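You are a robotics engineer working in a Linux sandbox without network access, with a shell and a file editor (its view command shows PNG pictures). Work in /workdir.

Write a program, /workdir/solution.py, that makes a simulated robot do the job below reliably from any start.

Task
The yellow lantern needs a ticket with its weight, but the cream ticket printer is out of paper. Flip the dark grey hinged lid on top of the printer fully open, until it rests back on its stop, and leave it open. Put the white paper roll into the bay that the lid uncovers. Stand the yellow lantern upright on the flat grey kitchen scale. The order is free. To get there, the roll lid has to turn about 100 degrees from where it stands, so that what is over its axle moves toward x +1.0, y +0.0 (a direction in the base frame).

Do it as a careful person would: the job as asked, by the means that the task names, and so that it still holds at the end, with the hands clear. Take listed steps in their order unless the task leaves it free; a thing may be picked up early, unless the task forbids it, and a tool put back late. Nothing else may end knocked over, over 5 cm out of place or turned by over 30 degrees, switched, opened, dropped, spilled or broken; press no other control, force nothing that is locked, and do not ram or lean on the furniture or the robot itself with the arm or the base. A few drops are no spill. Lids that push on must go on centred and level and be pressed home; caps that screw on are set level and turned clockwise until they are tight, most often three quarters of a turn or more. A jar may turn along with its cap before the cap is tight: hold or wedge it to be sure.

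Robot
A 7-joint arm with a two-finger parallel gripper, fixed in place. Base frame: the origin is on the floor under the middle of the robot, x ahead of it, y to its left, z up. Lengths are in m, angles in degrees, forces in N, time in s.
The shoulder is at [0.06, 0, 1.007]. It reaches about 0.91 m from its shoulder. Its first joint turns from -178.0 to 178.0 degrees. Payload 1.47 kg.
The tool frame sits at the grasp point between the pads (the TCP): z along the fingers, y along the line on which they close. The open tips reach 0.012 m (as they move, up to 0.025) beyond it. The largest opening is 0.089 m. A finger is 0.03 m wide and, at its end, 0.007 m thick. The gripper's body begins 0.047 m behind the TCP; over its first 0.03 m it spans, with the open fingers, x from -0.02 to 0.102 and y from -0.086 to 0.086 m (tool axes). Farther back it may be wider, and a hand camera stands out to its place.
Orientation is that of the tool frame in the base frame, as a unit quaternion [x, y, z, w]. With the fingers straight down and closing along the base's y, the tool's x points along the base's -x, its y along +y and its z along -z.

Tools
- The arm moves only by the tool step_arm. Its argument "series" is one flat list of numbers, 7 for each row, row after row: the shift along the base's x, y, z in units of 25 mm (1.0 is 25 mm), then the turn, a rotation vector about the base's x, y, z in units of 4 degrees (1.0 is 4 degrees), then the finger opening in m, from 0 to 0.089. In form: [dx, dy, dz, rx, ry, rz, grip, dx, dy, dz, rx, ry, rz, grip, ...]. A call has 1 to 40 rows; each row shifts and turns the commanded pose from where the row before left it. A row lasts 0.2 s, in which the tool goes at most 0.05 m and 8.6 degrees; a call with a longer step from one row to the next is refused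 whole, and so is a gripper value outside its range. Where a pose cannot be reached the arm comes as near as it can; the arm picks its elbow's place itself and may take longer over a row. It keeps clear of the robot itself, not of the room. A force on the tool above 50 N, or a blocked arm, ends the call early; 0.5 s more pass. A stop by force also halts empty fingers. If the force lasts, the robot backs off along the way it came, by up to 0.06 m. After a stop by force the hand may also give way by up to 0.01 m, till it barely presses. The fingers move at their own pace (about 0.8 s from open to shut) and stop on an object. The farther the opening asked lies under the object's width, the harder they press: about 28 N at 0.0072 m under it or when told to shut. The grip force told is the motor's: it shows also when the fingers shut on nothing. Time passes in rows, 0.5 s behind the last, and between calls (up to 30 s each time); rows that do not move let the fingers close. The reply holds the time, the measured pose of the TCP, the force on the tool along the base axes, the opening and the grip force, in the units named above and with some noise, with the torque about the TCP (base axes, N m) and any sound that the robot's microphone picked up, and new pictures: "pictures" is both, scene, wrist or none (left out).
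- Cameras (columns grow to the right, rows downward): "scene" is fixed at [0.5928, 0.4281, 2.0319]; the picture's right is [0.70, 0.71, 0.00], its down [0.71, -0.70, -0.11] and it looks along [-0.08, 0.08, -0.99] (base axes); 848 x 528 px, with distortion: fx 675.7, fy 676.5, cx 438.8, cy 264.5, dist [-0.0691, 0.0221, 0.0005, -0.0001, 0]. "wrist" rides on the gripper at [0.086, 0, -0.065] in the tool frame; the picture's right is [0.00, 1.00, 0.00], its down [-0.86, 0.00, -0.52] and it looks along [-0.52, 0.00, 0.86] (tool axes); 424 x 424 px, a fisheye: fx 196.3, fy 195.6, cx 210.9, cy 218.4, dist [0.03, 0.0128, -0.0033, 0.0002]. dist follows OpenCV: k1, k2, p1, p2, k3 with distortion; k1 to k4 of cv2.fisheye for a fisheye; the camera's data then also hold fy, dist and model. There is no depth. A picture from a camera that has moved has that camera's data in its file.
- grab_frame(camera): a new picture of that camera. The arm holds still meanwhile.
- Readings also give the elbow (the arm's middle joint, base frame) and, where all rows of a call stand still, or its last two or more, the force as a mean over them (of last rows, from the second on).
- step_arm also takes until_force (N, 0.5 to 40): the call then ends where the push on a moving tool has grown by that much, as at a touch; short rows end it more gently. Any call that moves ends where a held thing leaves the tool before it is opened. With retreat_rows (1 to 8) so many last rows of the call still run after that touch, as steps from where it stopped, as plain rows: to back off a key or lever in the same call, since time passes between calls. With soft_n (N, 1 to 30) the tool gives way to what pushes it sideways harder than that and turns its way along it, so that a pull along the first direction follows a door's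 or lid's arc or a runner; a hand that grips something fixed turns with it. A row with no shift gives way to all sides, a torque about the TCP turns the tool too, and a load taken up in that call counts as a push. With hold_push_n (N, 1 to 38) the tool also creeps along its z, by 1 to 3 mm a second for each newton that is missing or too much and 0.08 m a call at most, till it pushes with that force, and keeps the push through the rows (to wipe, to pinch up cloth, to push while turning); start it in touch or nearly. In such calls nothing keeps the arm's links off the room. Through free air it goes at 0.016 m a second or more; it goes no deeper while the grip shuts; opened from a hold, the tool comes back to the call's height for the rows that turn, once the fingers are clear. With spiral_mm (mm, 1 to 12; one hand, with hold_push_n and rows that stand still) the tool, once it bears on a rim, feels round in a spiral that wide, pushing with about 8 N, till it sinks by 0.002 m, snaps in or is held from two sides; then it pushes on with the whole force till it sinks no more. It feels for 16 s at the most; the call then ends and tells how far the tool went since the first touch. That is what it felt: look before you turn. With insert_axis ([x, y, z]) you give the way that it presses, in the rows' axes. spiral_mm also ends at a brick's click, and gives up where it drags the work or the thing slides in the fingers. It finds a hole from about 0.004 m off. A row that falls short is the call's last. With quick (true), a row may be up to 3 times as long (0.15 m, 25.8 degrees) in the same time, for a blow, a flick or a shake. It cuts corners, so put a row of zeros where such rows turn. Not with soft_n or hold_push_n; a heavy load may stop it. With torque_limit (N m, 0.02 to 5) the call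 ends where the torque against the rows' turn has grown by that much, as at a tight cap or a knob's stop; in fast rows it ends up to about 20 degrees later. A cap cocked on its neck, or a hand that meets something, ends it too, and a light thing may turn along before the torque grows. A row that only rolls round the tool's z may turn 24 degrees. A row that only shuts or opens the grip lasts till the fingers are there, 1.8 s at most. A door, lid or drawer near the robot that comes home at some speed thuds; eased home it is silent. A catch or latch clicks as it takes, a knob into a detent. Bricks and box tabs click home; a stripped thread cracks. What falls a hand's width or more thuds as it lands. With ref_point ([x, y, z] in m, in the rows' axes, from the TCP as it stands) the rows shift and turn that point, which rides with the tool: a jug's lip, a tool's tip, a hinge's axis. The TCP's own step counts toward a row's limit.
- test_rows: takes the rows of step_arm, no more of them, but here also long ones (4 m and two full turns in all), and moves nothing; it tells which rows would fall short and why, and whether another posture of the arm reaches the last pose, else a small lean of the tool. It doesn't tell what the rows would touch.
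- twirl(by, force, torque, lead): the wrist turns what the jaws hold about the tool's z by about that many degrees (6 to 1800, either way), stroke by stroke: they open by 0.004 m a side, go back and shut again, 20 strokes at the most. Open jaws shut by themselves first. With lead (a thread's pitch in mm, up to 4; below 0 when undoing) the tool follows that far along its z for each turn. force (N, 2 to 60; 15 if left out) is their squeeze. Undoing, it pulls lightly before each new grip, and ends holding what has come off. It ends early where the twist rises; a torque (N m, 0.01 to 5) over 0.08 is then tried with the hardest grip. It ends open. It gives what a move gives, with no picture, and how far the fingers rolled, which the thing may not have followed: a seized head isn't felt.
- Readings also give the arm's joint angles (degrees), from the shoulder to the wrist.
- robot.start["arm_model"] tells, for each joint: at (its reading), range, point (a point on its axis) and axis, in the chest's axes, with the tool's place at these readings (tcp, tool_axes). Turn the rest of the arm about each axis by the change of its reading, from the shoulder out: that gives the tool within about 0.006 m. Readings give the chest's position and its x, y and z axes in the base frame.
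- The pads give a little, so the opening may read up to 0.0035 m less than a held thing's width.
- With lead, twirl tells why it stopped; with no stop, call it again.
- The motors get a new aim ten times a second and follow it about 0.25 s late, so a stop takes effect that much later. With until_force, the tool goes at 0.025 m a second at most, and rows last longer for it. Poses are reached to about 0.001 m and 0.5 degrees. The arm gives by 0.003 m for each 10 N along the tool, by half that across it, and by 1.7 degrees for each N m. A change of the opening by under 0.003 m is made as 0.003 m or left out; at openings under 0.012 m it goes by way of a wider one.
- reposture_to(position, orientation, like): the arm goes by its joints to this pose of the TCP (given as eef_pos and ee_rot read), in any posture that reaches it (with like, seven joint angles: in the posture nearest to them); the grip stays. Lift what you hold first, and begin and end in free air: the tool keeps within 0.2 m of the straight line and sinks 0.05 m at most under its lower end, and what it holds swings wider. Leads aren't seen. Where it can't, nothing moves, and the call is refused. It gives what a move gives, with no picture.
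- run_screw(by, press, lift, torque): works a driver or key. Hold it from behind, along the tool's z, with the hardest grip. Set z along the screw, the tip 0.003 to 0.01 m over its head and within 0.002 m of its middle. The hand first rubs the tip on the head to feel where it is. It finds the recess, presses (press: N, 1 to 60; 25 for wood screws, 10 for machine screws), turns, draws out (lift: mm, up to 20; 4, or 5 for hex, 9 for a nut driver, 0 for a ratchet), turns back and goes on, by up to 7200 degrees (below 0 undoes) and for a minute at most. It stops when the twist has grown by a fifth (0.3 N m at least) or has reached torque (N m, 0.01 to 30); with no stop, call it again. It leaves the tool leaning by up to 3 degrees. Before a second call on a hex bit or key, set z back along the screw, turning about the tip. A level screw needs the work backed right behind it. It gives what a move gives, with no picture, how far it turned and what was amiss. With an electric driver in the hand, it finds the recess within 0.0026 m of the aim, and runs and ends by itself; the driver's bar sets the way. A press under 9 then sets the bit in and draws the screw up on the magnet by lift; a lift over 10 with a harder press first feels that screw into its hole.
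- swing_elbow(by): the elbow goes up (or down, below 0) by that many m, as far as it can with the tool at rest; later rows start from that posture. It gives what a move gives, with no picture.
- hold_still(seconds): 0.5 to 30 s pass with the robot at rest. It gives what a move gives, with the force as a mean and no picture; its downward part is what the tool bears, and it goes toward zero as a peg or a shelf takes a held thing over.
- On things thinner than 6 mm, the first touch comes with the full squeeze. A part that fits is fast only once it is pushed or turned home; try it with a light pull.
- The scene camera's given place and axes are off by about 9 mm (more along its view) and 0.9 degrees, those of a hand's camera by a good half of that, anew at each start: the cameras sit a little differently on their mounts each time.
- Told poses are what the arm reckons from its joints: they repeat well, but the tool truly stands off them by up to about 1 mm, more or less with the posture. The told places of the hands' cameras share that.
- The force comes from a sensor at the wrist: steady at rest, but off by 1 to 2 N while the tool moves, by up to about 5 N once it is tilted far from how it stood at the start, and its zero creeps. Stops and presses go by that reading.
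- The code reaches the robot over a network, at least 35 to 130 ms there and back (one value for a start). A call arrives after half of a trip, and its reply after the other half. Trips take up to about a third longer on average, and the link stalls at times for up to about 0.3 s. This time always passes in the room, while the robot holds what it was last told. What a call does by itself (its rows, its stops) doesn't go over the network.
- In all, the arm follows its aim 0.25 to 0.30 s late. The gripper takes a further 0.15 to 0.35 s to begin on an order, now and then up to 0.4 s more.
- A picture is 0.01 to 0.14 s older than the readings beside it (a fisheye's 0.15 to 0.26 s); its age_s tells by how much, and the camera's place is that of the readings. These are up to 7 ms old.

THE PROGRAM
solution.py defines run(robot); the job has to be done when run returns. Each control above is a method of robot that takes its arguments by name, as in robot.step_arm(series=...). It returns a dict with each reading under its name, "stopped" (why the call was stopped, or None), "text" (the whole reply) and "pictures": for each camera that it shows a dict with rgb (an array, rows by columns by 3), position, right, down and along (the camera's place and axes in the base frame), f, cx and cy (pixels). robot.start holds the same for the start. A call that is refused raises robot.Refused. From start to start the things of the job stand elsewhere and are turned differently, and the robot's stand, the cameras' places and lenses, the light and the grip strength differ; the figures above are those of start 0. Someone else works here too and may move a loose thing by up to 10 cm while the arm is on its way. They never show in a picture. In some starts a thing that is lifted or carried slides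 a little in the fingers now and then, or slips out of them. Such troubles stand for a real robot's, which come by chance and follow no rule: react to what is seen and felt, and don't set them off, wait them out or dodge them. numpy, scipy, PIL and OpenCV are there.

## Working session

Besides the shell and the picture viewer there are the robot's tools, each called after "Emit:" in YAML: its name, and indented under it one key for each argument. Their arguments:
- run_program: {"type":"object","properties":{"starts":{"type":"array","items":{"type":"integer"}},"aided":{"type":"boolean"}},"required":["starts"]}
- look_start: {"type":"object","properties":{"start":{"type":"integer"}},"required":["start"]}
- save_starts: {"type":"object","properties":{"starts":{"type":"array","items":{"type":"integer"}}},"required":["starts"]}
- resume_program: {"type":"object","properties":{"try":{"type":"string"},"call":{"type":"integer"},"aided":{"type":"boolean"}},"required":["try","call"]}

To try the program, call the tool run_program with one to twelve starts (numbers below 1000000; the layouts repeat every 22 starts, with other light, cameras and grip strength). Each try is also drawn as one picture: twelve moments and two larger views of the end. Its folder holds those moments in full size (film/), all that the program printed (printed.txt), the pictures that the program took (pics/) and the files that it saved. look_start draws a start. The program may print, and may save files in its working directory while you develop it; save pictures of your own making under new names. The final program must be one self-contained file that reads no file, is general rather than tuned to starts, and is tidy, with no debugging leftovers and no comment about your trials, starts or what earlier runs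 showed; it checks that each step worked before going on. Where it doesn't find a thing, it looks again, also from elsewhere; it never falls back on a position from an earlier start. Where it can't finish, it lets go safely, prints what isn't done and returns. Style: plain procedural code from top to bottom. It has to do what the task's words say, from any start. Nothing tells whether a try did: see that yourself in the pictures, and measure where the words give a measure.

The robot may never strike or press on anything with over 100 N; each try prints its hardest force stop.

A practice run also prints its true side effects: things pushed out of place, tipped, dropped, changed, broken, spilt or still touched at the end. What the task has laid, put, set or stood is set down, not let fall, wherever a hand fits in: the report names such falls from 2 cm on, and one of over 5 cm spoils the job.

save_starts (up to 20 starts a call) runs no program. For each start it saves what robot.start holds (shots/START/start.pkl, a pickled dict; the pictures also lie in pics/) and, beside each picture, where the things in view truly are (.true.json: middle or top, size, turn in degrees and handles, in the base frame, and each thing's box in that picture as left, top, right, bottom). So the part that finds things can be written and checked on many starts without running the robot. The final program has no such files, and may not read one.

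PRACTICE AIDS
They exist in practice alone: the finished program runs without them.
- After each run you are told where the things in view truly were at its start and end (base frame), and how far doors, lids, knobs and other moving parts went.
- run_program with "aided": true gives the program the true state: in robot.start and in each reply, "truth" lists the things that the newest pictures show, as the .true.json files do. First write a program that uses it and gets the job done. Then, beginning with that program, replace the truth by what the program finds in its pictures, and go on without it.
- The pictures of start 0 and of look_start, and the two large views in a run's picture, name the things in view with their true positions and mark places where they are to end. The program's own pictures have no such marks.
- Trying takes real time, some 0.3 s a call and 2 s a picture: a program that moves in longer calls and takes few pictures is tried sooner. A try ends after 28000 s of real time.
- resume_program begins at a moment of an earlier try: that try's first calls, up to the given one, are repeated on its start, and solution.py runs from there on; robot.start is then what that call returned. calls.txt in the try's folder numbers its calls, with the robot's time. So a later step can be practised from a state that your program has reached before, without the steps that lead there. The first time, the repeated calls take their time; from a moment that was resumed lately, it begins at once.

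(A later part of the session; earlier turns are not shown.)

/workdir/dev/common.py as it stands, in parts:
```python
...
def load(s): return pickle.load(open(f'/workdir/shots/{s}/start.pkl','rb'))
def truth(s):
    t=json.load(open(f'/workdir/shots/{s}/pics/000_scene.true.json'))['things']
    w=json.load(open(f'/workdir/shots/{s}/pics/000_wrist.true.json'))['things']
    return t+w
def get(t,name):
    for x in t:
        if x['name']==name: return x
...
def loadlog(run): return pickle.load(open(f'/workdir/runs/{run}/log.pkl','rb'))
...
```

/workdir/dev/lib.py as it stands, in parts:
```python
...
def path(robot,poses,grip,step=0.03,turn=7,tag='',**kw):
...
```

```bash
cd /workdir; cat dev/common.py; cat dev/mont.py; cat dev/kin.py
```

```text
import json,pickle,numpy as np,cv2
def load(s): return pickle.load(open(f'/workdir/shots/{s}/start.pkl','rb'))
def truth(s):
    t=json.load(open(f'/workdir/shots/{s}/pics/000_scene.true.json'))['things']
    w=json.load(open(f'/workdir/shots/{s}/pics/000_wrist.true.json'))['things']
    return t+w
def get(t,name):
    for x in t:
        if x['name']==name: return x
def pframe(t):
    """printer frame: origin hinge, X backward (front->hinge), Y along axis"""
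    l=get(t,'roll lid'); a=np.array(l['axis'],float); ang=np.arctan2(a[1],a[0])-np.pi/2
    return np.array(l['pivot'][:2]),ang
def toP(p,o,ang):
    c,s=np.cos(ang),np.sin(ang); d=np.array(p[:2])-o
    return np.array([c*d[0]+s*d[1],-s*d[0]+c*d[1]])
def project(cam,P):
    P=np.atleast_2d(np.array(P,float))-cam['position']
    x=P@np.array(cam['right']);y=P@np.array(cam['down']);z=P@np.array(cam['along'])
    k=cam['dist']
    if cam['model']=='fisheye':
        r=np.hypot(x,y);t=np.arctan2(r,z);d=t*(1+k[0]*t**2+k[1]*t**4+k[2]*t**6+k[3]*t**8)/np.maximum(r,1e-9)
        return np.c_[cam['cx']+cam['f']*x*d,cam['cy']+cam['fy']*y*d]
    x=x/z;y=y/z;r2=x*x+y*y;g=1+k[0]*r2+k[1]*r2**2+k[4]*r2**3
    return np.c_[cam['cx']+cam['f']*(x*g+2*k[2]*x*y+k[3]*(r2+2*x*x)),cam['cy']+cam['fy']*(y*g+k[2]*(r2+2*y*y)+2*k[3]*x*y)]
def crop(cam,P,h,sc):
    u,v=project(cam,P)[0]
    M=np.array([[sc,0,sc*(h-u)],[0,sc,sc*(h-v)]])
    return cv2.warpAffine(cam['rgb'][:,:,::-1],M,(int(2*h*sc),int(2*h*sc)),flags=cv2.INTER_CUBIC)
from scipy.spatial.transform import Rotation as Rot
def loadlog(run): return pickle.load(open(f'/workdir/runs/{run}/log.pkl','rb'))
def virt(cam,P,half,n=600,gamma=0.7):
    """pinhole view centred on P, spanning +-half metres at P's distance"""
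    z=np.array(P,float)-cam['position'];d=np.linalg.norm(z);z/=d
    x=np.array(cam['right'])-z*(z@cam['right']);x/=np.linalg.norm(x);y=np.cross(z,x)
    g=(np.arange(n)-n/2)/(n/2)*half
    pts=np.array(P)+g[None,:,None]*x+g[:,None,None]*y
    uv=project(cam,pts.reshape(-1,3)).reshape(n,n,2).astype(np.float32)
    im=cv2.remap(np.ascontiguousarray(cam['rgb'][:,:,::-1]),uv[...,0],uv[...,1],cv2.INTER_CUBIC)
    v=dict(position=cam['position'],right=x,down=y,along=z,f=d/half*n/2,fy=d/half*n/2,cx=n/2,cy=n/2,dist=np.zeros(5),model='radial')
    return (255*(im/255.)**gamma).astype(np.uint8),v
def Wf(o,a):
    Q=Rot.from_euler('z',a).as_matrix()
    return lambda p: np.r_[o,0]+np.array(p,float)@Q.T
from scipy.optimize import least_squares
def rays(cam,uv):
    uv=np.atleast_2d(np.array(uv,float));x=(uv[:,0]-cam['cx'])/cam['f'];y=(uv[:,1]-cam['cy'])/cam['fy'];k=cam['dist']
    if cam['model']=='fisheye':
        d=np.hypot(x,y);t=d.copy()
        for _ in range(12): t=d/(1+k[0]*t**2+k[1]*t**4+k[2]*t**6+k[3]*t**8)
        v=np.c_[x/np.maximum(d,1e-9)*np.sin(t),y/np.maximum(d,1e-9)*np.sin(t),np.cos(t)]
    else:
        K=np.eye(3);n=cv2.undistortPoints(np.c_[x,y][:,None],K,np.array(k,float))[:,0];v=np.c_[n,np.ones(len(n))];v/=np.linalg.norm(v,axis=1)[:,None]
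    return v@np.array([cam['right'],cam['down'],cam['along']])
def corrected(cam,x):
    A=np.array([cam['right'],cam['down'],cam['along']]).T
    B=A@Rot.from_rotvec(x[3:6]).as_matrix()
    return dict(cam,position=cam['position']+A@x[:3],right=B[:,0],down=B[:,1],along=B[:,2])
def tri(cams,uvs):
    A=np.zeros((3,3));b=np.zeros(3)
    for c,uv in zip(cams,uvs):
        d=rays(c,uv)[0];M=np.eye(3)-np.outer(d,d);A+=M;b+=M@c['position']
    p=np.linalg.solve(A,b)
    return p,[float(np.linalg.norm(project(c,p)[0]-uv).round(1)) for c,uv in zip(cams,uvs)]
def handeye(cams,plane_z=(0.9,0.99)):
    """SIFT on top-down rectified views, then epipolar fit"""
    sift=cv2.SIFT_create(contrastThreshold=0.02);F=[]
    for c in cams:
        g=cv2.resize(cv2.cvtColor(np.ascontiguousarray(c['rgb']),cv2.COLOR_RGB2GRAY),None,fx=2,fy=2,interpolation=cv2.INTER_CUBIC)
        m=np.zeros(g.shape,np.uint8);cv2.circle(m,(424,424),400,255,-1);m[500:]=0
        k,d=sift.detectAndCompute(g,m);F.append(((np.array([p.pt for p in k])+0.25)/2-0.5,d))
    pairs=[]
    for i in range(len(cams)):
        for j in range(i):
            mm=[a for a,b in cv2.BFMatcher().knnMatch(F[i][1],F[j][1],k=2) if a.distance<0.7*b.distance]
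            if len(mm)>5: pairs.append((i,j,F[i][0][[a.queryIdx for a in mm]],F[j][0][[a.trainIdx for a in mm]]))
    def f(x):
        C=[corrected(c,x) for c in cams];out=[]
        for i,j,a,b in pairs:
            da,db=rays(C[i],a),rays(C[j],b);t=C[i]['position']-C[j]['position'];t/=np.linalg.norm(t)
            na,nb=np.cross(t,da),np.cross(t,db)
            out.append(196*np.sum(na*db,1)/np.sqrt(np.sum(na**2,1)+np.sum(nb**2,1)))
        return np.concatenate(out)
    x=np.zeros(6)
    for s in (2,0.7,0.3):
        r=least_squares(f,x,loss='cauchy',f_scale=s,x_scale=0.01);x=r.x
    e=f(x);J=r.jac
    print('matches',len(e),'median',np.median(abs(f(x*0))),'->',np.median(abs(e)),'x',(x[:3]*1000).round(1),np.degrees(x[3:]).round(2),'sd',(0.3*np.sqrt(np.diag(np.linalg.inv(J.T@J)))*[1e3,1e3,1e3,57,57,57]).round(2))
    return x
def ortho(cam,W,z,x0,x1,y0,y1,res):
    X,Y=np.meshgrid(np.arange(x1,x0,-res),np.arange(y1,y0,-res),indexing='ij')
    uv=project(cam,W(np.c_[X.ravel(),Y.ravel(),np.full(X.size,z)])).reshape(*X.shape,2).astype(np.float32)
    return cv2.remap(np.ascontiguousarray(cam['rgb'][:,:,::-1]),uv[...,0],uv[...,1],cv2.INTER_LINEAR)
def grid(im,x1,y1,res,step=0.1):
    for x in np.arange(np.floor(x1/step)*step,x1-im.shape[0]*res,-step):
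        r=int(round((x1-x)/res));cv2.line(im,(0,r),(im.shape[1],r),(255,0,0),1);cv2.putText(im,'%.2f'%x,(0,r-2),0,0.35,(0,0,255),1)
    for y in np.arange(np.floor(y1/step)*step,y1-im.shape[1]*res,-step):
        r=int(round((y1-y)/res));cv2.line(im,(r,0),(r,im.shape[0]),(255,0,0),1);cv2.putText(im,'%.2f'%y,(r+1,10),0,0.35,(0,0,255),1)
    return im
import pickle,sys,cv2,numpy as np
log=pickle.load(open(sys.argv[1]+'/log.pkl','rb'))
name=sys.argv[2]; idx=[int(x) for x in sys.argv[3].split(',')] if len(sys.argv)>3 and sys.argv[3]!='all' else None
sc=float(sys.argv[4]) if len(sys.argv)>4 else 1; cols=int(sys.argv[5]) if len(sys.argv)>5 else 4
ims=[]
for i,c in enumerate(log):
    if c['name']!=name or (idx and i not in idx): continue
    im=cv2.resize(np.ascontiguousarray(c['rgb'][:,:,::-1]),None,fx=sc,fy=sc,interpolation=cv2.INTER_CUBIC)
    im=(255*(im/255.)**0.75).astype(np.uint8)
    cv2.putText(im,f"{i} {c.get('tag','')}"[:30],(5,18),0,0.55,(0,255,255),1);ims.append(im)
while len(ims)%cols: ims.append(ims[0]*0)
cv2.imwrite('/workdir/dev/m.png',np.vstack([np.hstack(ims[i:i+cols]) for i in range(0,len(ims),cols)]))
import numpy as np
from scipy.spatial.transform import Rotation as Rot
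from scipy.optimize import least_squares
def fk(model,q,chest=(0,0,1.007)):
    R=np.eye(3);t=np.zeros(3);pts=[]
    for a,p,ax,qq in zip(model['at'],model['point'],model['axis'],q):
        p=np.array(p);ax=np.array(ax)/np.linalg.norm(ax)
        pts.append(R@p+t+chest)
        r=Rot.from_rotvec(ax*np.radians(qq-a)).as_matrix()
        t=R@(p-r@p)+t;R=R@r
    return R@np.array(model['tcp'])+t+chest,R@np.array(model['tool_axes']).T,np.array(pts)
def tool(az,tilt,roll=0):
    return Rot.from_euler('ZYZ',[az,-tilt,0],degrees=True).as_matrix()@np.diag([1,-1,-1.])@Rot.from_euler('z',roll,degrees=True).as_matrix()
def ik(model,p,R,like):
    lo,hi=np.array(model['range']).T
    def f(q):
        a,b,_=fk(model,q)
        return np.r_[(a-p)*1000,Rot.from_matrix(b@R.T).as_rotvec()*300,0.02*(q-like)]
    r=least_squares(f,np.clip(like,lo+1,hi-1),bounds=(lo,hi))
    return r.x,np.linalg.norm(r.fun[:3]),np.linalg.norm(r.fun[3:6])/300*57.3
```

```bash
cd /workdir; cat runs/007_start14/dbg.txt | cut -c1-420; python3 dev/mont.py runs/007_start14 wrist all 0.75 6
```

```text
over 7.2 [-4.001e-01  2.000e-04  3.000e-01] [-35.  25.] [-47.2, -8.0, 11.2, 96.3, 2.3, 66.5, -1.4] [-0.6, 0.1, 0.4] 0.0889 0.0 [-0.7  -0.42  0.4 ] [('yellow', array([-0.422,  0.038,  0.067]), 0), ('ticket', array([-0.568, -0.137,  0.03 ]), 0)]
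over 7.9 [-4.001e-01  2.000e-04  3.000e-01] [-35.  25.] [-47.2, -8.0, 11.2, 96.3, 2.3, 66.5, -1.4] [-0.6, 0.1, 0.6] 0.0889 0.1 [-0.7  -0.42  0.4 ] [('yellow', array([-0.422,  0.038,  0.067]), 0), ('ticket', array([-0.568, -0.137,  0.03 ]), 0)]
{'stopped': None, 'text': 'would fall short: row 2 (row 2: the arm is stretched; short by 0.576 m and 0.0 degrees; no clear posture reaches the last pose from here)', 'would fall short': 'row 2 (row 2: the arm is stretched; short by 0.576 m and 0.0 degrees; no clear posture reaches the last pose from here)', 'truth': [{'name': 'roll lid', 'centre': [0.491, -0.631, 0.99], 'handles': [[0.493, -0.565, 0.996]], 'moves': 
{'stopped': None, 'text': 'every row is in reach', 'every row is in reach': '', 'truth': [{'name': 'roll lid', 'centre': [0.491, -0.631, 0.99], 'handles': [[0.493, -0.565, 0.996]], 'moves': 'turns', 'axis': [1.0, 0.0, 0.0], 'pivot': [0.489, -0.699, 0.989], 'now': -0.0, 'shut_open': [0.0, 100.0]}, {'name': 'ticket paper roll', 'centre': [0.355, -0.131, 0.93], 'size': [0.064, 0.064, 0.06], 'yaw': -122.0, 'tilt': 0, 'fo
scale 11.8 [-0.3216  0.2084  0.2182] [-30.  40.] [-35.3, 26.3, 6.7, 74.6, -5.1, 39.4, 2.8] [-0.6, 0.4, 0.2] 0.0889 0.0 [-0.6  -0.28  0.35] [('yellow', array([-0.422,  0.038,  0.067]), 0), ('ticket', array([-0.568, -0.137,  0.03 ]), 0)]
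cost 0.23535786673500336 43.66232610103964
hover 15.3 [-0.4213  0.0362  0.1848] [13. 40.] [-56.5, -5.6, 15.0, 115.1, 42.9, 52.4, -75.8] [0.1, -0.1, 0.6] 0.0889 0.1 [-0.69 -0.41  0.4 ] [('yellow', array([-0.422,  0.038,  0.067]), 0), ('ticket', array([-0.568, -0.137,  0.03 ]), 0)]
mid 19.2 [-0.4214  0.0356  0.1212] [13. 40.] [-54.9, -2.8, 14.9, 121.8, 47.7, 44.6, -83.0] [-0.1, 0.0, 0.5] 0.0889 0.0 [-0.68 -0.4   0.4 ] [('yellow', array([-0.422,  0.038,  0.067]), 0), ('ticket', array([-0.568, -0.137,  0.03 ]), 0)]
at 22.2 [-0.4217  0.036   0.0814] [13. 40.] [-53.8, 0.1, 14.9, 124.7, 51.5, 39.8, -88.2] [-0.1, 0.1, 0.6] 0.0889 0.2 [-0.67 -0.39  0.4 ] [('yellow', array([-0.422,  0.038,  0.067]), 0), ('ticket', array([-0.568, -0.137,  0.03 ]), 0)]
grip 24.6 [-0.4219  0.0359  0.0815] [13. 40.] [-53.8, 0.2, 14.9, 124.5, 51.2, 40.1, -87.7] [0.1, -0.1, 1.1] 0.0735 27.8 [-0.66 -0.39  0.4 ] [('yellow', array([-0.422,  0.038,  0.067]), 0), ('ticket', array([-0.568, -0.137,  0.03 ]), 0)]
True
lift 26.5 [-0.4215  0.0356  0.1211] [13. 40.] [-54.0, -2.7, 14.0, 121.6, 47.3, 44.8, -82.6] [0.0, 0.2, -0.6] 0.0735 28.0 [-0.68 -0.4   0.4 ] [('yellow', array([-0.422,  0.038,  0.107]), 0), ('ticket', array([-0.568, -0.137,  0.03 ]), 0)]
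True
above 30.7 [-0.2817  0.2759  0.119 ] [-30.  40.] [-27.9, 48.7, -4.9, 54.3, 5.2, 37.3, -2.3] [-0.3, 0.3, -0.4] 0.0735 28.0 [-0.58 -0.21  0.26] [('yellow', array([-0.281,  0.278,  0.105]), 0), ('ticket', array([-0.568, -0.137,  0.03 ]), 0)]
True 1.8666706430581215e-06
down 36.1 [-0.2821  0.2755  0.0993] [-31.  40.] [-27.8, 48.7, -4.8, 57.6, 5.3, 34.0, -2.5] [-1.1, 0.3, 0.9] 0.0735 28.4 [-0.58 -0.21  0.26] [('yellow', array([-0.281,  0.276,  0.085]), 0), ('ticket', array([-0.568, -0.137,  0.03 ]), 0)]
placed 39.8 [-0.3146  0.2204  0.1761] [-31.  40.] [-26.2, 29.7, -5.8, 76.2, 4.5, 34.3, -2.5] [-0.4, 0.2, 0.3] 0.0886 0.0 [-0.61 -0.26  0.34] [('yellow', array([-0.281,  0.276,  0.085]), 0), ('ticket', array([-0.568, -0.137,  0.03 ]), 0)]
printer 43.5 [-0.2101  0.0003  0.1996] [-85.  35.] [-15.6, 16.9, -31.3, 88.3, -17.5, 51.5, 49.3] [-1.1, 0.4, -0.1] 0.0886 0.1 [-0.64 -0.32  0.37] [('yellow', array([-0.281,  0.276,  0.085]), 0), ('ticket', array([-0.568, -0.137,  0.03 ]), 0)]
tab 48.5 [-0.1313  0.0002  0.1563] [-90.  35.] [-25.4, 31.7, -30.4, 75.4, -8.9, 50.0, 45.8] [-0.8, 0.5, -0.1] 0.0595 0.1 [-0.59 -0.27  0.33] [('yellow', array([-0.281,  0.276,  0.085]), 0), ('ticket', array([-0.568, -0.137,  0.03 ]), 0)]
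[ 0.4932 -0.5674  1.0109]
pinch 56.4 [-0.1313 -0.0002  0.1142] [-90.  35.] [-24.6, 32.7, -30.8, 80.9, -9.6, 44.2, 48.0] [-2.8, 2.0, -0.4] 0.0448 25.0 [-0.59 -0.27  0.33] [('yellow', array([-0.281,  0.276,  0.085]), 0), ('ticket', array([-0.568, -0.137,  0.03 ]), 0)]
raised 60.6 [-0.0714  0.      0.2154] [-90.  35.] [-40.1, 49.1, -26.5, 35.7, -0.5, 69.1, 37.1] [-2.0, 2.6, 0.0] 0.0448 25.1 [-0.52 -0.25  0.26] [('yellow', array([-0.281,  0.276,  0.085]), 0), ('ticket', array([-0.568, -0.137,  0.03 ]), 0)]
half 65.4 [-2.097e-01  1.000e-04  2.000e-01] [-85.  45.] [-7.2, 13.5, -38.3, 97.8, -32.6, 40.9, 62.2] [-1.0, 0.1, -0.4] 0.0577 0.1 [-0.65 -0.33  0.38] [('yellow', array([-0.281,  0.276,  0.085]), 0), ('ticket', array([-0.568, -0.137,  0.03 ]), 0)]
False [-1.5  0.9 -0.1]
open 77.4 [-0.2098  0.0018  0.2002] [-85.  45.] [-16.7, 12.7, -27.3, 96.5, -35.7, 43.1, 63.5] [-1.3, 0.1, -0.3] 0.0889 0.2 [-0.64 -0.33  0.38] [('yellow', array([-0.281,  0.276,  0.085]), 0), ('ticket', array([-0.568, -0.137,  0.03 ]), 0)]
cost 0.3532621054542467 -50.0
hover 82.4 [-0.5679 -0.1367  0.1599] [-74.  35.] [0.8, -44.6, -2.2, 146.5, -37.2, 71.0, 83.6] [-0.7, 0.1, 0.0] 0.0889 0.1 [-0.69 -0.6   0.35] [('yellow', array([-0.281,  0.276,  0.085]), 0), ('ticket', array([-0.568, -0.137,  0.03 ]), 0)]
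mid 86.0 [-0.568  -0.1371  0.1032] [-74.  35.] [-0.5, -43.5, -2.6, 154.6, -39.8, 62.9, 88.4] [-0.9, 0.5, -0.1] 0.0889 0.1 [-0.7  -0.6   0.36] [('yellow', array([-0.281,  0.276,  0.085]), 0), ('ticket', array([-0.568, -0.137,  0.03 ]), 0)]
at 88.9 [-0.5683 -0.1373  0.0633] [-74.  35.] [-1.9, -41.0, -2.8, 159.4, -42.7, 56.5, 92.7] [-1.1, 0.4, 0.0] 0.0889 0.0 [-0.7  -0.59  0.36] [('yellow', array([-0.281,  0.276,  0.085]), 0), ('ticket', array([-0.568, -0.137,  0.03 ]), 0)]
grip 91.3 [-0.5683 -0.137   0.0633] [-74.  35.] [-1.9, -41.1, -2.8, 159.5, -42.8, 56.4, 92.5] [-1.2, 0.6, 0.2] 0.064 27.7 [-0.7  -0.59  0.36] [('yellow', array([-0.281,  0.276,  0.085]), 0), ('ticket', array([-0.568, -0.136,  0.03 ]), 0)]
True
lift 93.2 [-0.5682 -0.1371  0.0926] [-74.  35.] [0.0, -43.1, -3.4, 156.0, -41.0, 61.5, 89.6] [-1.1, 0.1, -1.3] 0.064 28.2 [-0.7  -0.59  0.36] [('yellow', array([-0.281,  0.276,  0.085]), 0), ('ticket', array([-0.568, -0.136,  0.06 ]), 0)]
False
front 98.2 [-0.2227  0.001   0.1813] [-85.  35.] [-18.2, 14.6, -26.3, 93.0, -22.2, 49.4, 53.8] [-0.8, 0.4, -0.1] 0.0522 0.1 [-0.64 -0.33  0.38] [('yellow', array([-0.281,  0.276,  0.085]), 0), ('ticket', array([-0.288, -0.003,  0.034]), 8)]
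True
above 102.3 [-0.0676  0.0012  0.1747] [-86.  35.] [-39.1, 43.0, -22.5, 52.9, -4.2, 56.7, 35.4] [-1.0, 0.4, -0.2] 0.0522 0.1 [-0.53 -0.26  0.29] [('yellow', array([-0.281,  0.276,  0.085]), 0), ('ticket', array([-0.288, -0.003,  0.034]), 8)]
True
False -0.010199999999999987
down 110.6 [-0.0679  0.0011  0.065 ] [-86.  35.] [-36.3, 43.7, -23.6, 70.3, -5.8, 39.6, 39.8] [-1.1, 0.4, -0.1] 0.0522 0.1 [-0.54 -0.25  0.29] [('yellow', array([-0.281,  0.276,  0.085]), 0), ('ticket', array([-0.288, -0.003,  0.034]), 8)]
let 112.9 [-0.0681  0.0015  0.0653] [-86.  35.] [-36.2, 43.8, -23.7, 70.1, -5.8, 39.8, 39.9] [0.3, 0.4, 0.8] 0.0728 0.0 [-0.54 -0.25  0.29] [('yellow', array([-0.281,  0.276,  0.085]), 0), ('ticket', array([-0.288, -0.003,  0.034]), 8)]
out 117.2 [-0.0682  0.0014  0.1393] [-86.  35.] [-37.5, 42.0, -23.3, 60.7, -4.7, 50.3, 36.8] [-0.9, 0.4, -0.2] 0.0728 0.1 [-0.54 -0.26  0.29] [('yellow', array([-0.281,  0.276,  0.085]), 0), ('ticket', array([-0.288, -0.003,  0.034]), 8)]
done 120.0 [-0.2087  0.0013  0.1995] [-85.  35.] [-18.2, 16.5, -28.3, 88.4, -18.8, 51.2, 49.7] [-1.3, 0.1, 0.0] 0.0889 0.1 [-0.64 -0.32  0.37] [('yellow', array([-0.281,  0.276,  0.085]), 0), ('ticket', array([-0.288, -0.003,  0.034]), 8)]
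over 123.9 [-3.996e-01 -1.000e-04  2.995e-01] [-35.  25.] [-11.9, -8.3, -20.4, 96.2, -4.0, 66.6, 2.5] [-0.4, 0.4, 0.2] 0.0889 0.0 [-0.68 -0.43  0.4 ] [('yellow', array([-0.281,  0.276,  0.085]), 0), ('ticket', array([-0.288, -0.003,  0.034]), 8)]
over 124.7 [-3.996e-01 -1.000e-04  2.995e-01] [-35.  25.] [-11.9, -8.3, -20.4, 96.2, -4.0, 66.6, 2.5] [-0.5, 0.4, 0.4] 0.0889 0.1 [-0.68 -0.43  0.4 ] [('yellow', array([-0.281,  0.276,  0.085]), 0), ('ticket', array([-0.288, -0.003,  0.034]), 8)]
```

View /workdir/dev/m.png

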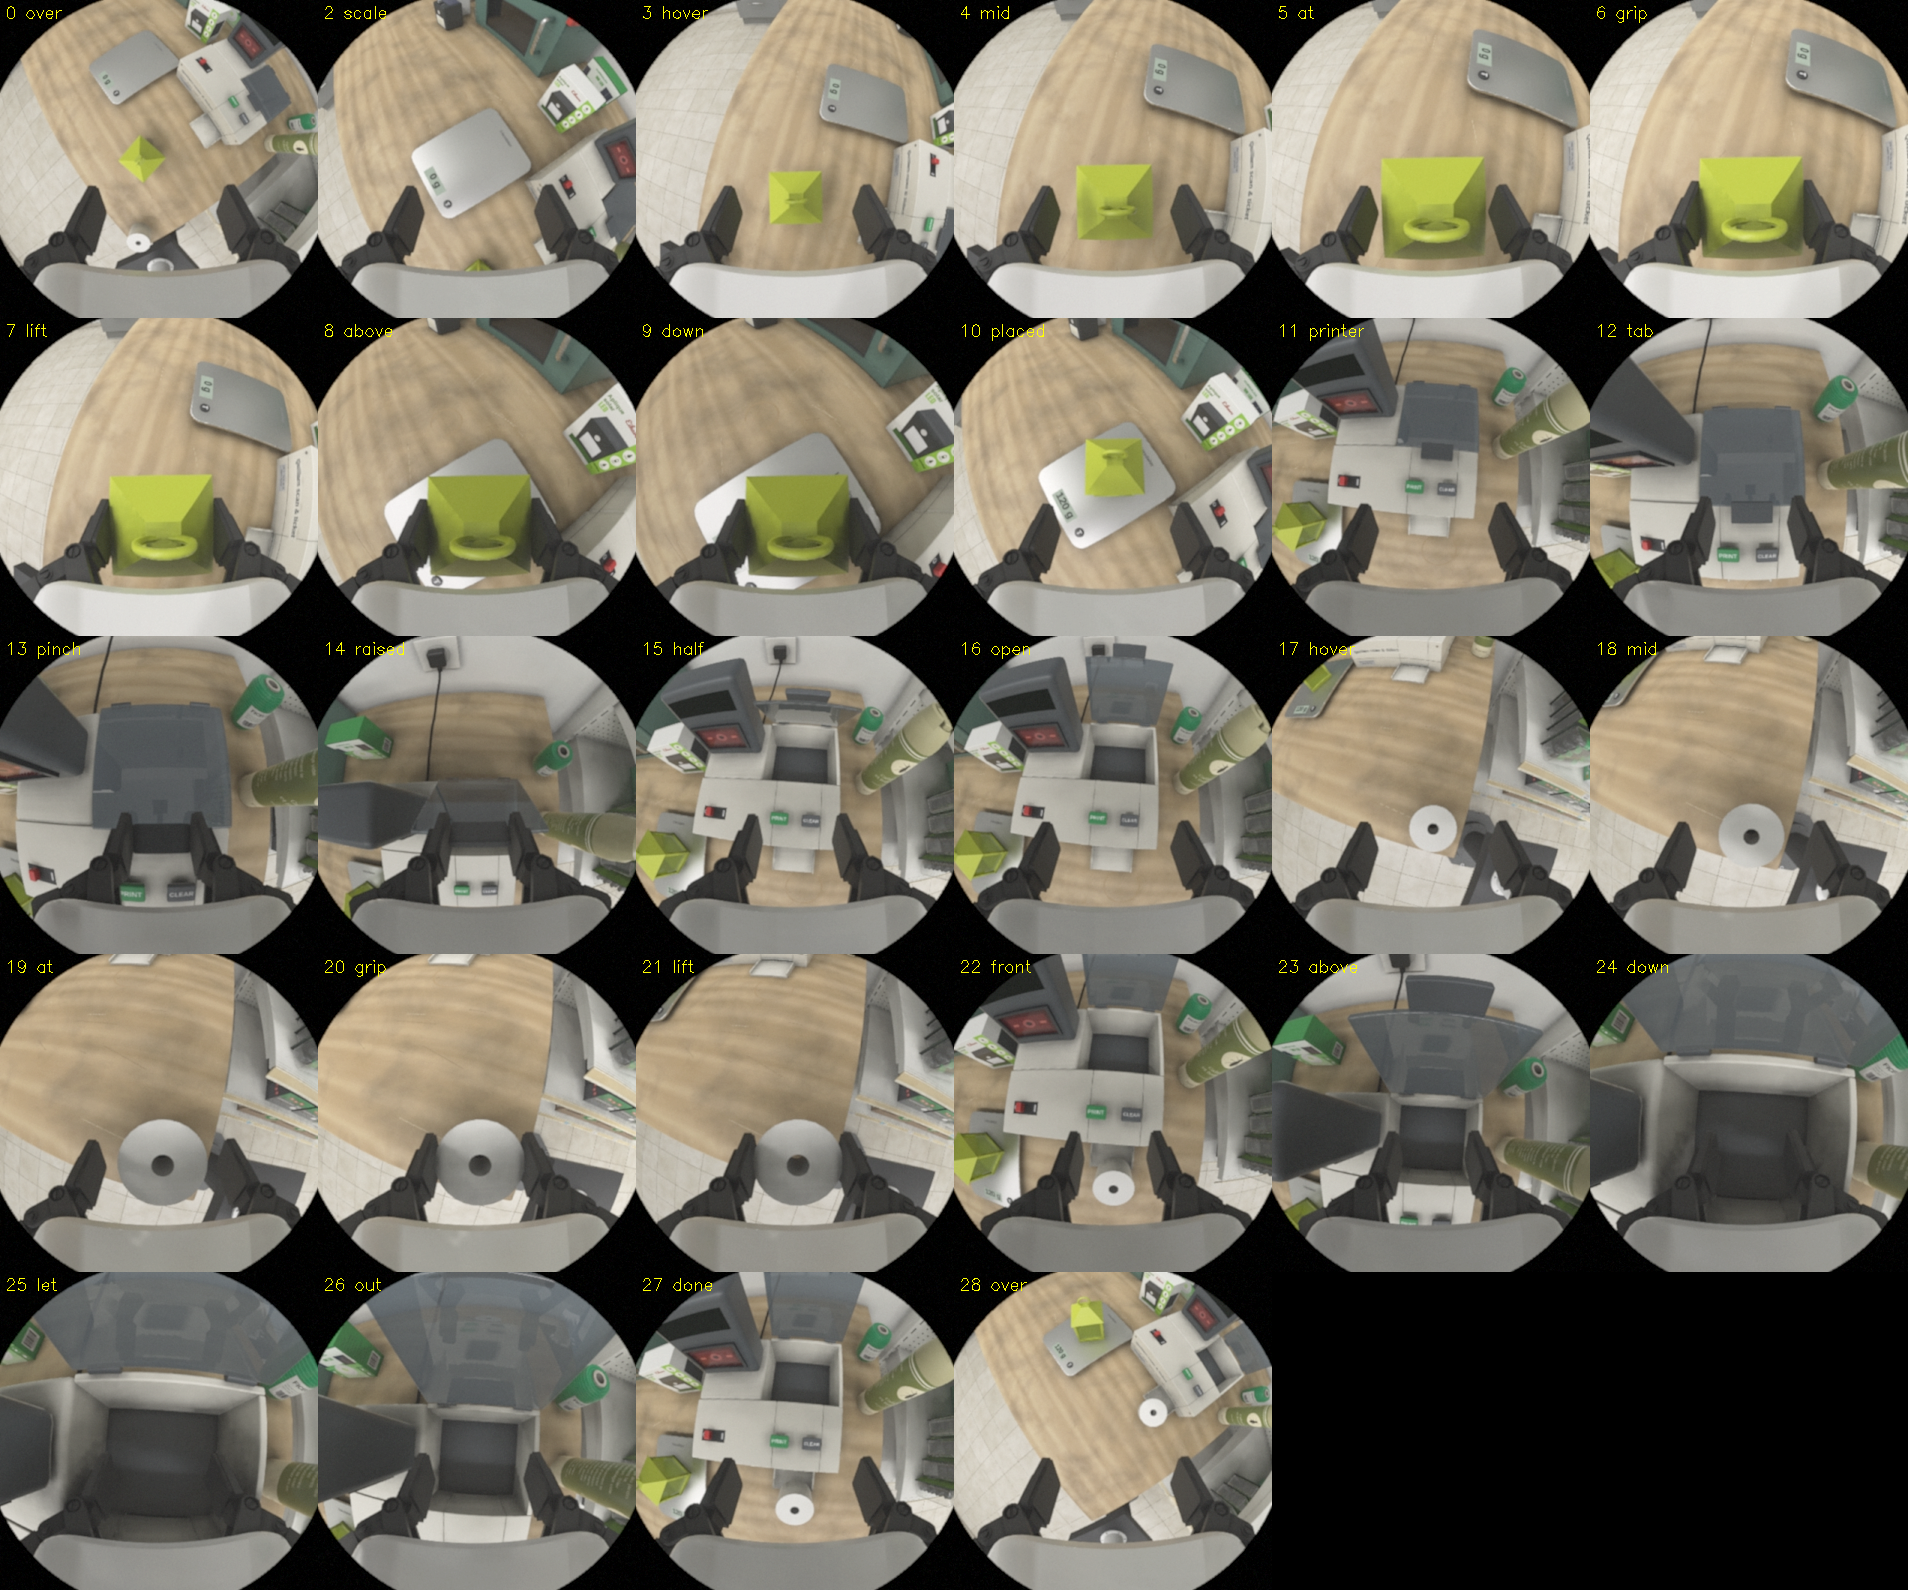

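```bash
cd /workdir; ls runs/007_start14; cut -c1-260 runs/007_start14/calls.txt | tail -32; cat runs/007_start3/dbg.txt | cut -c1-250 | tail -22
```

```text
calls.txt
dbg.txt
film
film.png
log.pkl
pics
printed.txt
solution.py
44 67.0 s step_arm
45 71.2 s step_arm
46 73.8 s step_arm
47 75.1 s step_arm
48 76.6 s step_arm
49 77.4 s step_arm
50 81.6 s step_arm
51 82.4 s step_arm
52 85.2 s step_arm
53 86.0 s step_arm
54 88.2 s step_arm
55 88.9 s step_arm
56 90.5 s step_arm
57 91.3 s step_arm
58 92.5 s step_arm
59 93.2 s step_arm
60 97.4 s step_arm
61 98.2 s step_arm
62 100.7 s step_arm
63 102.3 s step_arm
64 106.0 s step_arm
65 109.8 s step_arm
66 110.6 s step_arm
67 112.1 s step_arm
68 112.9 s step_arm
69 116.5 s step_arm
70 117.2 s step_arm
71 119.2 s step_arm
72 120.0 s step_arm
73 123.2 s step_arm
74 123.9 s step_arm
75 124.7 s step_arm
cost 0.0 0.0
hover 89.5 [-0.4028 -0.0435  0.1595] [ 5. 35.] [14.1, -25.7, -8.8, 140.6, -7.8, 29.9, 5.9] [-0.1, 0.2, 0.5] 0.0887 0.1 [-0.74 -0.47  0.39] [('yellow', array([-0.281,  0.277,  0.085]), 0), ('ticket', array([-0.403, -0.043,  0.03 ]), 0)]
mid 93.4 [-0.4032 -0.0435  0.1031] [ 5. 35.] [13.3, -21.8, -9.0, 147.3, -8.4, 19.4, 6.4] [-0.1, 0.2, 0.8] 0.0887 0.1 [-0.73 -0.46  0.4 ] [('yellow', array([-0.281,  0.277,  0.085]), 0), ('ticket', array([-0.421,  0.009,  0.03 ]), 0)]
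cost 0.0 0.0
hover 96.1 [-0.4214  0.0088  0.1604] [10. 35.] [17.8, -19.3, -7.2, 135.4, -5.0, 28.9, 3.7] [0.0, 0.0, 0.7] 0.0887 0.0 [-0.72 -0.45  0.4 ] [('yellow', array([-0.281,  0.277,  0.085]), 0), ('ticket', array([-0.421,  0.009,  0.03 ]), 0)]
mid 99.9 [-0.4213  0.0092  0.103 ] [10. 35.] [17.4, -15.3, -7.3, 141.7, -5.2, 18.5, 4.0] [0.0, 0.1, 0.7] 0.0887 0.0 [-0.71 -0.43  0.4 ] [('yellow', array([-0.281,  0.277,  0.085]), 0), ('ticket', array([-0.421,  0.009,  0.03 ]), 0)]
at 103.1 [-0.4216  0.0089  0.0633] [10. 35.] [17.1, -11.2, -7.4, 145.2, -5.2, 11.0, 4.0] [-0.1, 0.3, 0.6] 0.0887 0.0 [-0.7  -0.41  0.4 ] [('yellow', array([-0.281,  0.277,  0.085]), 0), ('ticket', array([-0.421,  0.009,  0.03 ]), 0)]
grip 105.8 [-0.4217  0.0087  0.0634] [10. 35.] [17.1, -11.3, -7.4, 145.2, -5.2, 11.0, 4.0] [0.0, 0.4, 0.8] 0.0635 27.9 [-0.7  -0.41  0.4 ] [('yellow', array([-0.281,  0.277,  0.085]), 0), ('ticket', array([-0.421,  0.009,  0.03 ]), 0)]
True
lift 108.0 [-0.4214  0.0087  0.0929] [10. 35.] [17.1, -14.4, -7.2, 142.8, -5.1, 16.6, 3.8] [0.1, 0.1, -0.8] 0.0635 28.4 [-0.71 -0.42  0.4 ] [('yellow', array([-0.281,  0.277,  0.085]), 0), ('ticket', array([-0.421,  0.009,  0.06 ]), 0)]
True
front 112.1 [-0.1976  0.0011  0.1797] [-41.  35.] [3.7, 13.5, -5.1, 93.1, -27.3, 49.1, 53.5] [-0.1, 0.8, -0.1] 0.0635 28.3 [-0.62 -0.31  0.38] [('yellow', array([-0.281,  0.277,  0.085]), 0), ('ticket', array([-0.197,  0.001,  0.146]), 0)]
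True
above 114.8 [-0.0662  0.0009  0.1746] [-41.  35.] [-5.3, 37.1, -5.2, 60.1, -18.1, 54.2, 39.1] [-0.1, 0.8, -0.1] 0.0635 27.5 [-0.53 -0.27  0.31] [('yellow', array([-0.281,  0.277,  0.085]), 0), ('ticket', array([-0.067,  0.001,  0.142]), 0)]
True
True -9.999999999998899e-05
down 124.2 [-0.0657  0.0014  0.0749] [-41.  35.] [-4.1, 38.2, -7.5, 74.3, -21.1, 39.2, 45.1] [-0.7, 0.8, 1.5] 0.0635 28.1 [-0.53 -0.26  0.3 ] [('yellow', array([-0.281,  0.277,  0.085]), 0), ('ticket', array([-0.066,  0.001,  0.042]), 0)]
let 126.5 [-0.0657  0.0014  0.0749] [-41.  35.] [-4.1, 38.2, -7.5, 74.3, -21.1, 39.2, 45.1] [-0.4, 0.8, 1.3] 0.0727 0.0 [-0.53 -0.26  0.3 ] [('yellow', array([-0.281,  0.277,  0.085]), 0), ('ticket', array([-0.066,  0.001,  0.042]), 0)]
out 130.7 [-0.0664  0.0007  0.1399] [-41.  35.] [-4.5, 36.4, -6.6, 66.9, -18.8, 48.0, 41.2] [-0.2, 0.7, 1.1] 0.0727 0.0 [-0.54 -0.27  0.31] [('yellow', array([-0.281,  0.277,  0.085]), 0), ('ticket', array([-0.066,  0.001,  0.042]), 0)]
done 133.5 [-0.2082  0.001   0.2003] [-40.  35.] [6.1, 11.5, -6.7, 92.5, -26.5, 51.4, 52.2] [-0.2, 0.8, 1.1] 0.0887 0.1 [-0.63 -0.32  0.38] [('yellow', array([-0.281,  0.277,  0.085]), 0), ('ticket', array([-0.066,  0.001,  0.042]), 0)]
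over 137.4 [-4.009e-01 -3.000e-04  3.003e-01] [ 8. 25.] [11.0, -11.9, -2.7, 100.2, -1.1, 66.9, 1.0] [-0.2, 0.2, 0.5] 0.0887 0.1 [-0.71 -0.41  0.4 ] [('yellow', array([-0.281,  0.277,  0.085]), 0), ('ticket', array([-0.066,  0.001,  0.042]), 0)]
over 138.3 [-4.009e-01 -3.000e-04  3.003e-01] [ 8. 25.] [11.0, -11.9, -2.7, 100.2, -1.1, 66.9, 1.0] [-0.1, 0.1, 0.6] 0.0887 0.1 [-0.71 -0.41  0.4 ] [('yellow', array([-0.281,  0.277,  0.085]), 0), ('ticket', array([-0.066,  0.001,  0.042]), 0)]
```

```bash
cd /workdir
python3 - <<'E'
import sys;sys.path.insert(0,'dev')
from common import *
np.set_printoptions(precision=4,suppress=True,linewidth=200)
s=load(0);print(s.keys());print({k:v for k,v in s['pictures']['wrist'].items() if k!='rgb'})
for x in truth(0): print(x)
print(cv2.__version__)
for r in ['004_start12','005_start12','006_start0','007_start3']:
    L=loadlog(r);print(r,[(i,c['name'][0],c.get('tag')) for i,c in enumerate(L)],list(L[0].keys()))
E
```

```text
dict_keys(['stopped', 'text', 't', 'eef_pos', 'ee_rot', 'force', 'wrist_torque', 'width', 'grip_force', 'joint angles', 'elbow', 'chest position', 'chest axes', 'pictures', 'arm_model'])
{'position': array([0.2116, 0.2412, 1.3211]), 'right': array([ 0.0019,  1.    , -0.0008]), 'down': array([ 0.8557, -0.0013,  0.5175]), 'along': array([ 0.5175, -0.0016, -0.8557]), 'f': 196.3, 'cx': 210.9, 'cy': 218.4, 'fy': 195.6, 'dist': array([ 0.03  ,  0.0128, -0.0033,  0.0002]), 'model': 'fisheye', 'age_s': 0.223}
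{'name': 'roll lid', 'centre': [0.681, 0.441, 0.99], 'handles': [[0.615, 0.443, 0.996]], 'moves': 'turns', 'axis': [0.0, 1.0, 0.0], 'pivot': [0.749, 0.439, 0.989], 'now': -0.0, 'shut_open': [0.0, 100.0], 'box': [422, 341, 535, 455]}
{'name': 'ticket paper roll', 'centre': [0.308, 0.287, 0.93], 'size': [0.064, 0.064, 0.06], 'yaw': 64.0, 'tilt': 0, 'foot_top_z': [0.9, 0.96], 'box': [221, 275, 270, 317]}
{'name': 'yellow tealight lantern', 'centre': [0.253, 0.567, 0.967], 'size': [0.074, 0.074, 0.134], 'yaw': 79.0, 'tilt': 0, 'foot_top_z': [0.9, 1.034], 'box': [311, 117, 376, 189]}
{'name': 'kitchen scale pan', 'top': [0.468, 0.72, 0.918], 'size': [0.146, 0.14], 'yaw': -90.0}
{'name': 'olive cockroach spray can', 'centre': [0.493, -0.048, 1.215], 'size': [0.053, 0.053, 0.235], 'yaw': -108.0, 'tilt': 0, 'foot_top_z': [1.098, 1.333], 'box': [116, 538, 135, 541]}
{'name': 'clear key', 'centre': [0.569, 0.425, 0.992], 'handles': [[0.569, 0.425, 0.996]], 'moves': 'slides', 'axis': [0.0, 0.0, -1.0], 'now': -0.0, 'shut_open': [0.0, 0.003], 'box': [407, 340, 426, 359]}
{'name': 'olive cockroach spray can', 'centre': [0.553, -0.095, 1.215], 'size': [0.053, 0.053, 0.235], 'yaw': -88.0, 'tilt': 0, 'foot_top_z': [1.098, 1.333]}
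{'name': 'print key', 'centre': [0.569, 0.47, 0.992], 'handles': [[0.569, 0.47, 0.996]], 'moves': 'slides', 'axis': [0.0, 0.0, -1.0], 'now': -0.0, 'shut_open': [0.0, 0.003], 'box': [428, 320, 447, 339]}
{'name': 'olive cockroach spray can', 'centre': [0.67, 0.295, 1.017], 'size': [0.053, 0.053, 0.235], 'yaw': -90.0, 'tilt': 0, 'foot_top_z': [0.9, 1.135], 'box': [380, 435, 422, 492]}
{'name': 'roll lid', 'centre': [0.681, 0.441, 0.99], 'handles': [[0.615, 0.443, 0.996]], 'moves': 'turns', 'axis': [0.0, 1.0, 0.0], 'pivot': [0.749, 0.439, 0.989], 'now': -0.0, 'shut_open': [0.0, 100.0], 'box': [257, 280, 286, 308]}
{'name': 'ticket paper roll', 'centre': [0.308, 0.287, 0.93], 'size': [0.064, 0.064, 0.06], 'yaw': 64.0, 'tilt': 0, 'foot_top_z': [0.9, 0.96], 'box': [219, 142, 254, 180]}
{'name': 'yellow tealight lantern', 'centre': [0.253, 0.567, 0.967], 'size': [0.074, 0.074, 0.134], 'yaw': 79.0, 'tilt': 0, 'foot_top_z': [0.9, 1.034], 'box': [326, 122, 387, 173]}
{'name': 'kitchen scale pan', 'top': [0.468, 0.72, 0.918], 'size': [0.146, 0.14], 'yaw': -90.0}
{'name': 'olive cockroach spray can', 'centre': [0.493, -0.048, 1.215], 'size': [0.053, 0.053, 0.235], 'yaw': -108.0, 'tilt': 0, 'foot_top_z': [1.098, 1.333], 'box': [-20, 252, 123, 419]}
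{'name': 'clear key', 'centre': [0.569, 0.425, 0.992], 'handles': [[0.569, 0.425, 0.996]], 'moves': 'slides', 'axis': [0.0, 0.0, -1.0], 'now': -0.0, 'shut_open': [0.0, 0.003]}
{'name': 'olive cockroach spray can', 'centre': [0.553, -0.095, 1.215], 'size': [0.053, 0.053, 0.235], 'yaw': -88.0, 'tilt': 0, 'foot_top_z': [1.098, 1.333], 'box': [-2, 275, 116, 417]}
{'name': 'print key', 'centre': [0.569, 0.47, 0.992], 'handles': [[0.569, 0.47, 0.996]], 'moves': 'slides', 'axis': [0.0, 0.0, -1.0], 'now': -0.0, 'shut_open': [0.0, 0.003]}
{'name': 'olive cockroach spray can', 'centre': [0.67, 0.295, 1.017], 'size': [0.053, 0.053, 0.235], 'yaw': -90.0, 'tilt': 0, 'foot_top_z': [0.9, 1.135], 'box': [221, 267, 249, 345]}
4.12.0
004_start12 [(0, 's', 'start'), (1, 'w', 'start'), (2, 'w', 'over'), (3, 's', 'over'), (4, 'w', '([-0.25, 0, 1.15], 20, 35)'), (5, 'w', '([-0.17, 0, 1.08], 15, 35)'), (6, 'w', '([-0.2, 0, 1.04], 10, 60)'), (7, 'w', '([-0.24, 0, 1.04], 10, 75)'), (8, 'w', '([-0.25, 0.05, 1.1], 0, 55)'), (9, 'w', '([-0.25, -0.1, 1.08], 40, 60)'), (10, 'w', '([-0.3, 0.1, 1.15], 40, 50)'), (11, 'w', '([-0.3, 0.25, 1.1], 50, 50)'), (12, 's', 'over'), (13, 'w', 'lantern'), (14, 'w', 'lantern'), (15, 'w', 'lantern'), (16, 'w', 'lantern'), (17, 's', 'over'), (18, 'w', 'shut'), (19, 's', 'shut')] ['position', 'right', 'down', 'along', 'f', 'cx', 'cy', 'fy', 'dist', 'model', 'age_s', 'rgb', 'tag', 'name', 'p', 'R', 'truth', 'width']
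005_start12 [(0, 's', 'start'), (1, 'w', 'start'), (2, 'w', 'above'), (3, 'w', 'touch'), (4, 'w', 'pinch'), (5, 'w', 'arc10'), (6, 'w', 'arc30'), (7, 'w', 'arc50'), (8, 'w', 'arc70'), (9, 'w', 'arc85'), (10, 'w', 'arc96'), (11, 's', 'arc'), (12, 'w', 'open'), (13, 'w', 'back'), (14, 'w', '([-0.17, 0, 1.12], 10, 30)'), (15, 'w', '([-0.14, 0, 1.17], 15, 35)'), (16, 'w', '([-0.2, 0, 1.08], 10, 45)'), (17, 'w', '([-0.2, -0.04, 1.15], 30, 35)'), (18, 'w', '([-0.2, 0.05, 1.15], 0, 35)'), (19, 'w', '([-0.3, 0.0, 1.15], 20, 35)'), (20, 's', 'end')] ['position', 'right', 'down', 'along', 'f', 'cx', 'cy', 'fy', 'dist', 'model', 'age_s', 'rgb', 'tag', 'name', 'p', 'R', 'truth', 'width']
006_start0 [(0, 's', 'start'), (1, 'w', 'start'), (2, 'w', 'arc5'), (3, 'w', 'arc15'), (4, 'w', 'arc30'), (5, 'w', 'arc45'), (6, 'w', 'arc52'), (7, 'w', 'open'), (8, 'w', 'back'), (9, 'w', 'shut'), (10, 'w', 'under'), (11, 'w', 'push55'), (12, 'w', 'push70'), (13, 'w', 'push85'), (14, 'w', 'push95'), (15, 'w', 'push100'), (16, 'w', 'push104'), (17, 'w', 'back')] ['position', 'right', 'down', 'along', 'f', 'cx', 'cy', 'fy', 'dist', 'model', 'age_s', 'rgb', 'tag', 'name', 'p', 'R', 'truth', 'width']
007_start3 [(0, 'w', 'over'), (1, 's', 'over'), (2, 'w', 'scale'), (3, 'w', 'hover'), (4, 'w', 'mid'), (5, 'w', 'at'), (6, 'w', 'grip'), (7, 'w', 'lift'), (8, 'w', 'above'), (9, 'w', 'down'), (10, 'w', 'placed'), (11, 'w', 'printer'), (12, 'w', 'tab'), (13, 'w', 'pinch'), (14, 'w', 'raised'), (15, 'w', 'half'), (16, 'w', 'open'), (17, 'w', 'hover'), (18, 'w', 'mid'), (19, 'w', 'hover'), (20, 'w', 'mid'), (21, 'w', 'at'), (22, 'w', 'grip'), (23, 'w', 'lift'), (24, 'w', 'front'), (25, 'w', 'above'), (26, 'w', 'down'), (27, 'w', 'let'), (28, 'w', 'out'), (29, 'w', 'done'), (30, 'w', 'over'), (31, 's', 'over')]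 ['position', 'right', 'down', 'along', 'f', 'cx', 'cy', 'fy', 'dist', 'model', 'age_s', 'rgb', 'name', 'tag', 'p', 'R', 'width', 'truth']
```

```bash
cd /workdir; python3 - <<'E'
import sys;sys.path.insert(0,'dev')
from common import *
L=loadlog('007_start14')
ims=[cv2.resize(np.ascontiguousarray(L[i]['rgb'][:,:,::-1]),None,fx=2.2,fy=2.2,interpolation=cv2.INTER_CUBIC) for i in (2,12)]
cv2.imwrite('dev/a.png',(255*(np.hstack(ims)/255.)**0.7).astype(np.uint8))
E
```

```text
(no output)
```

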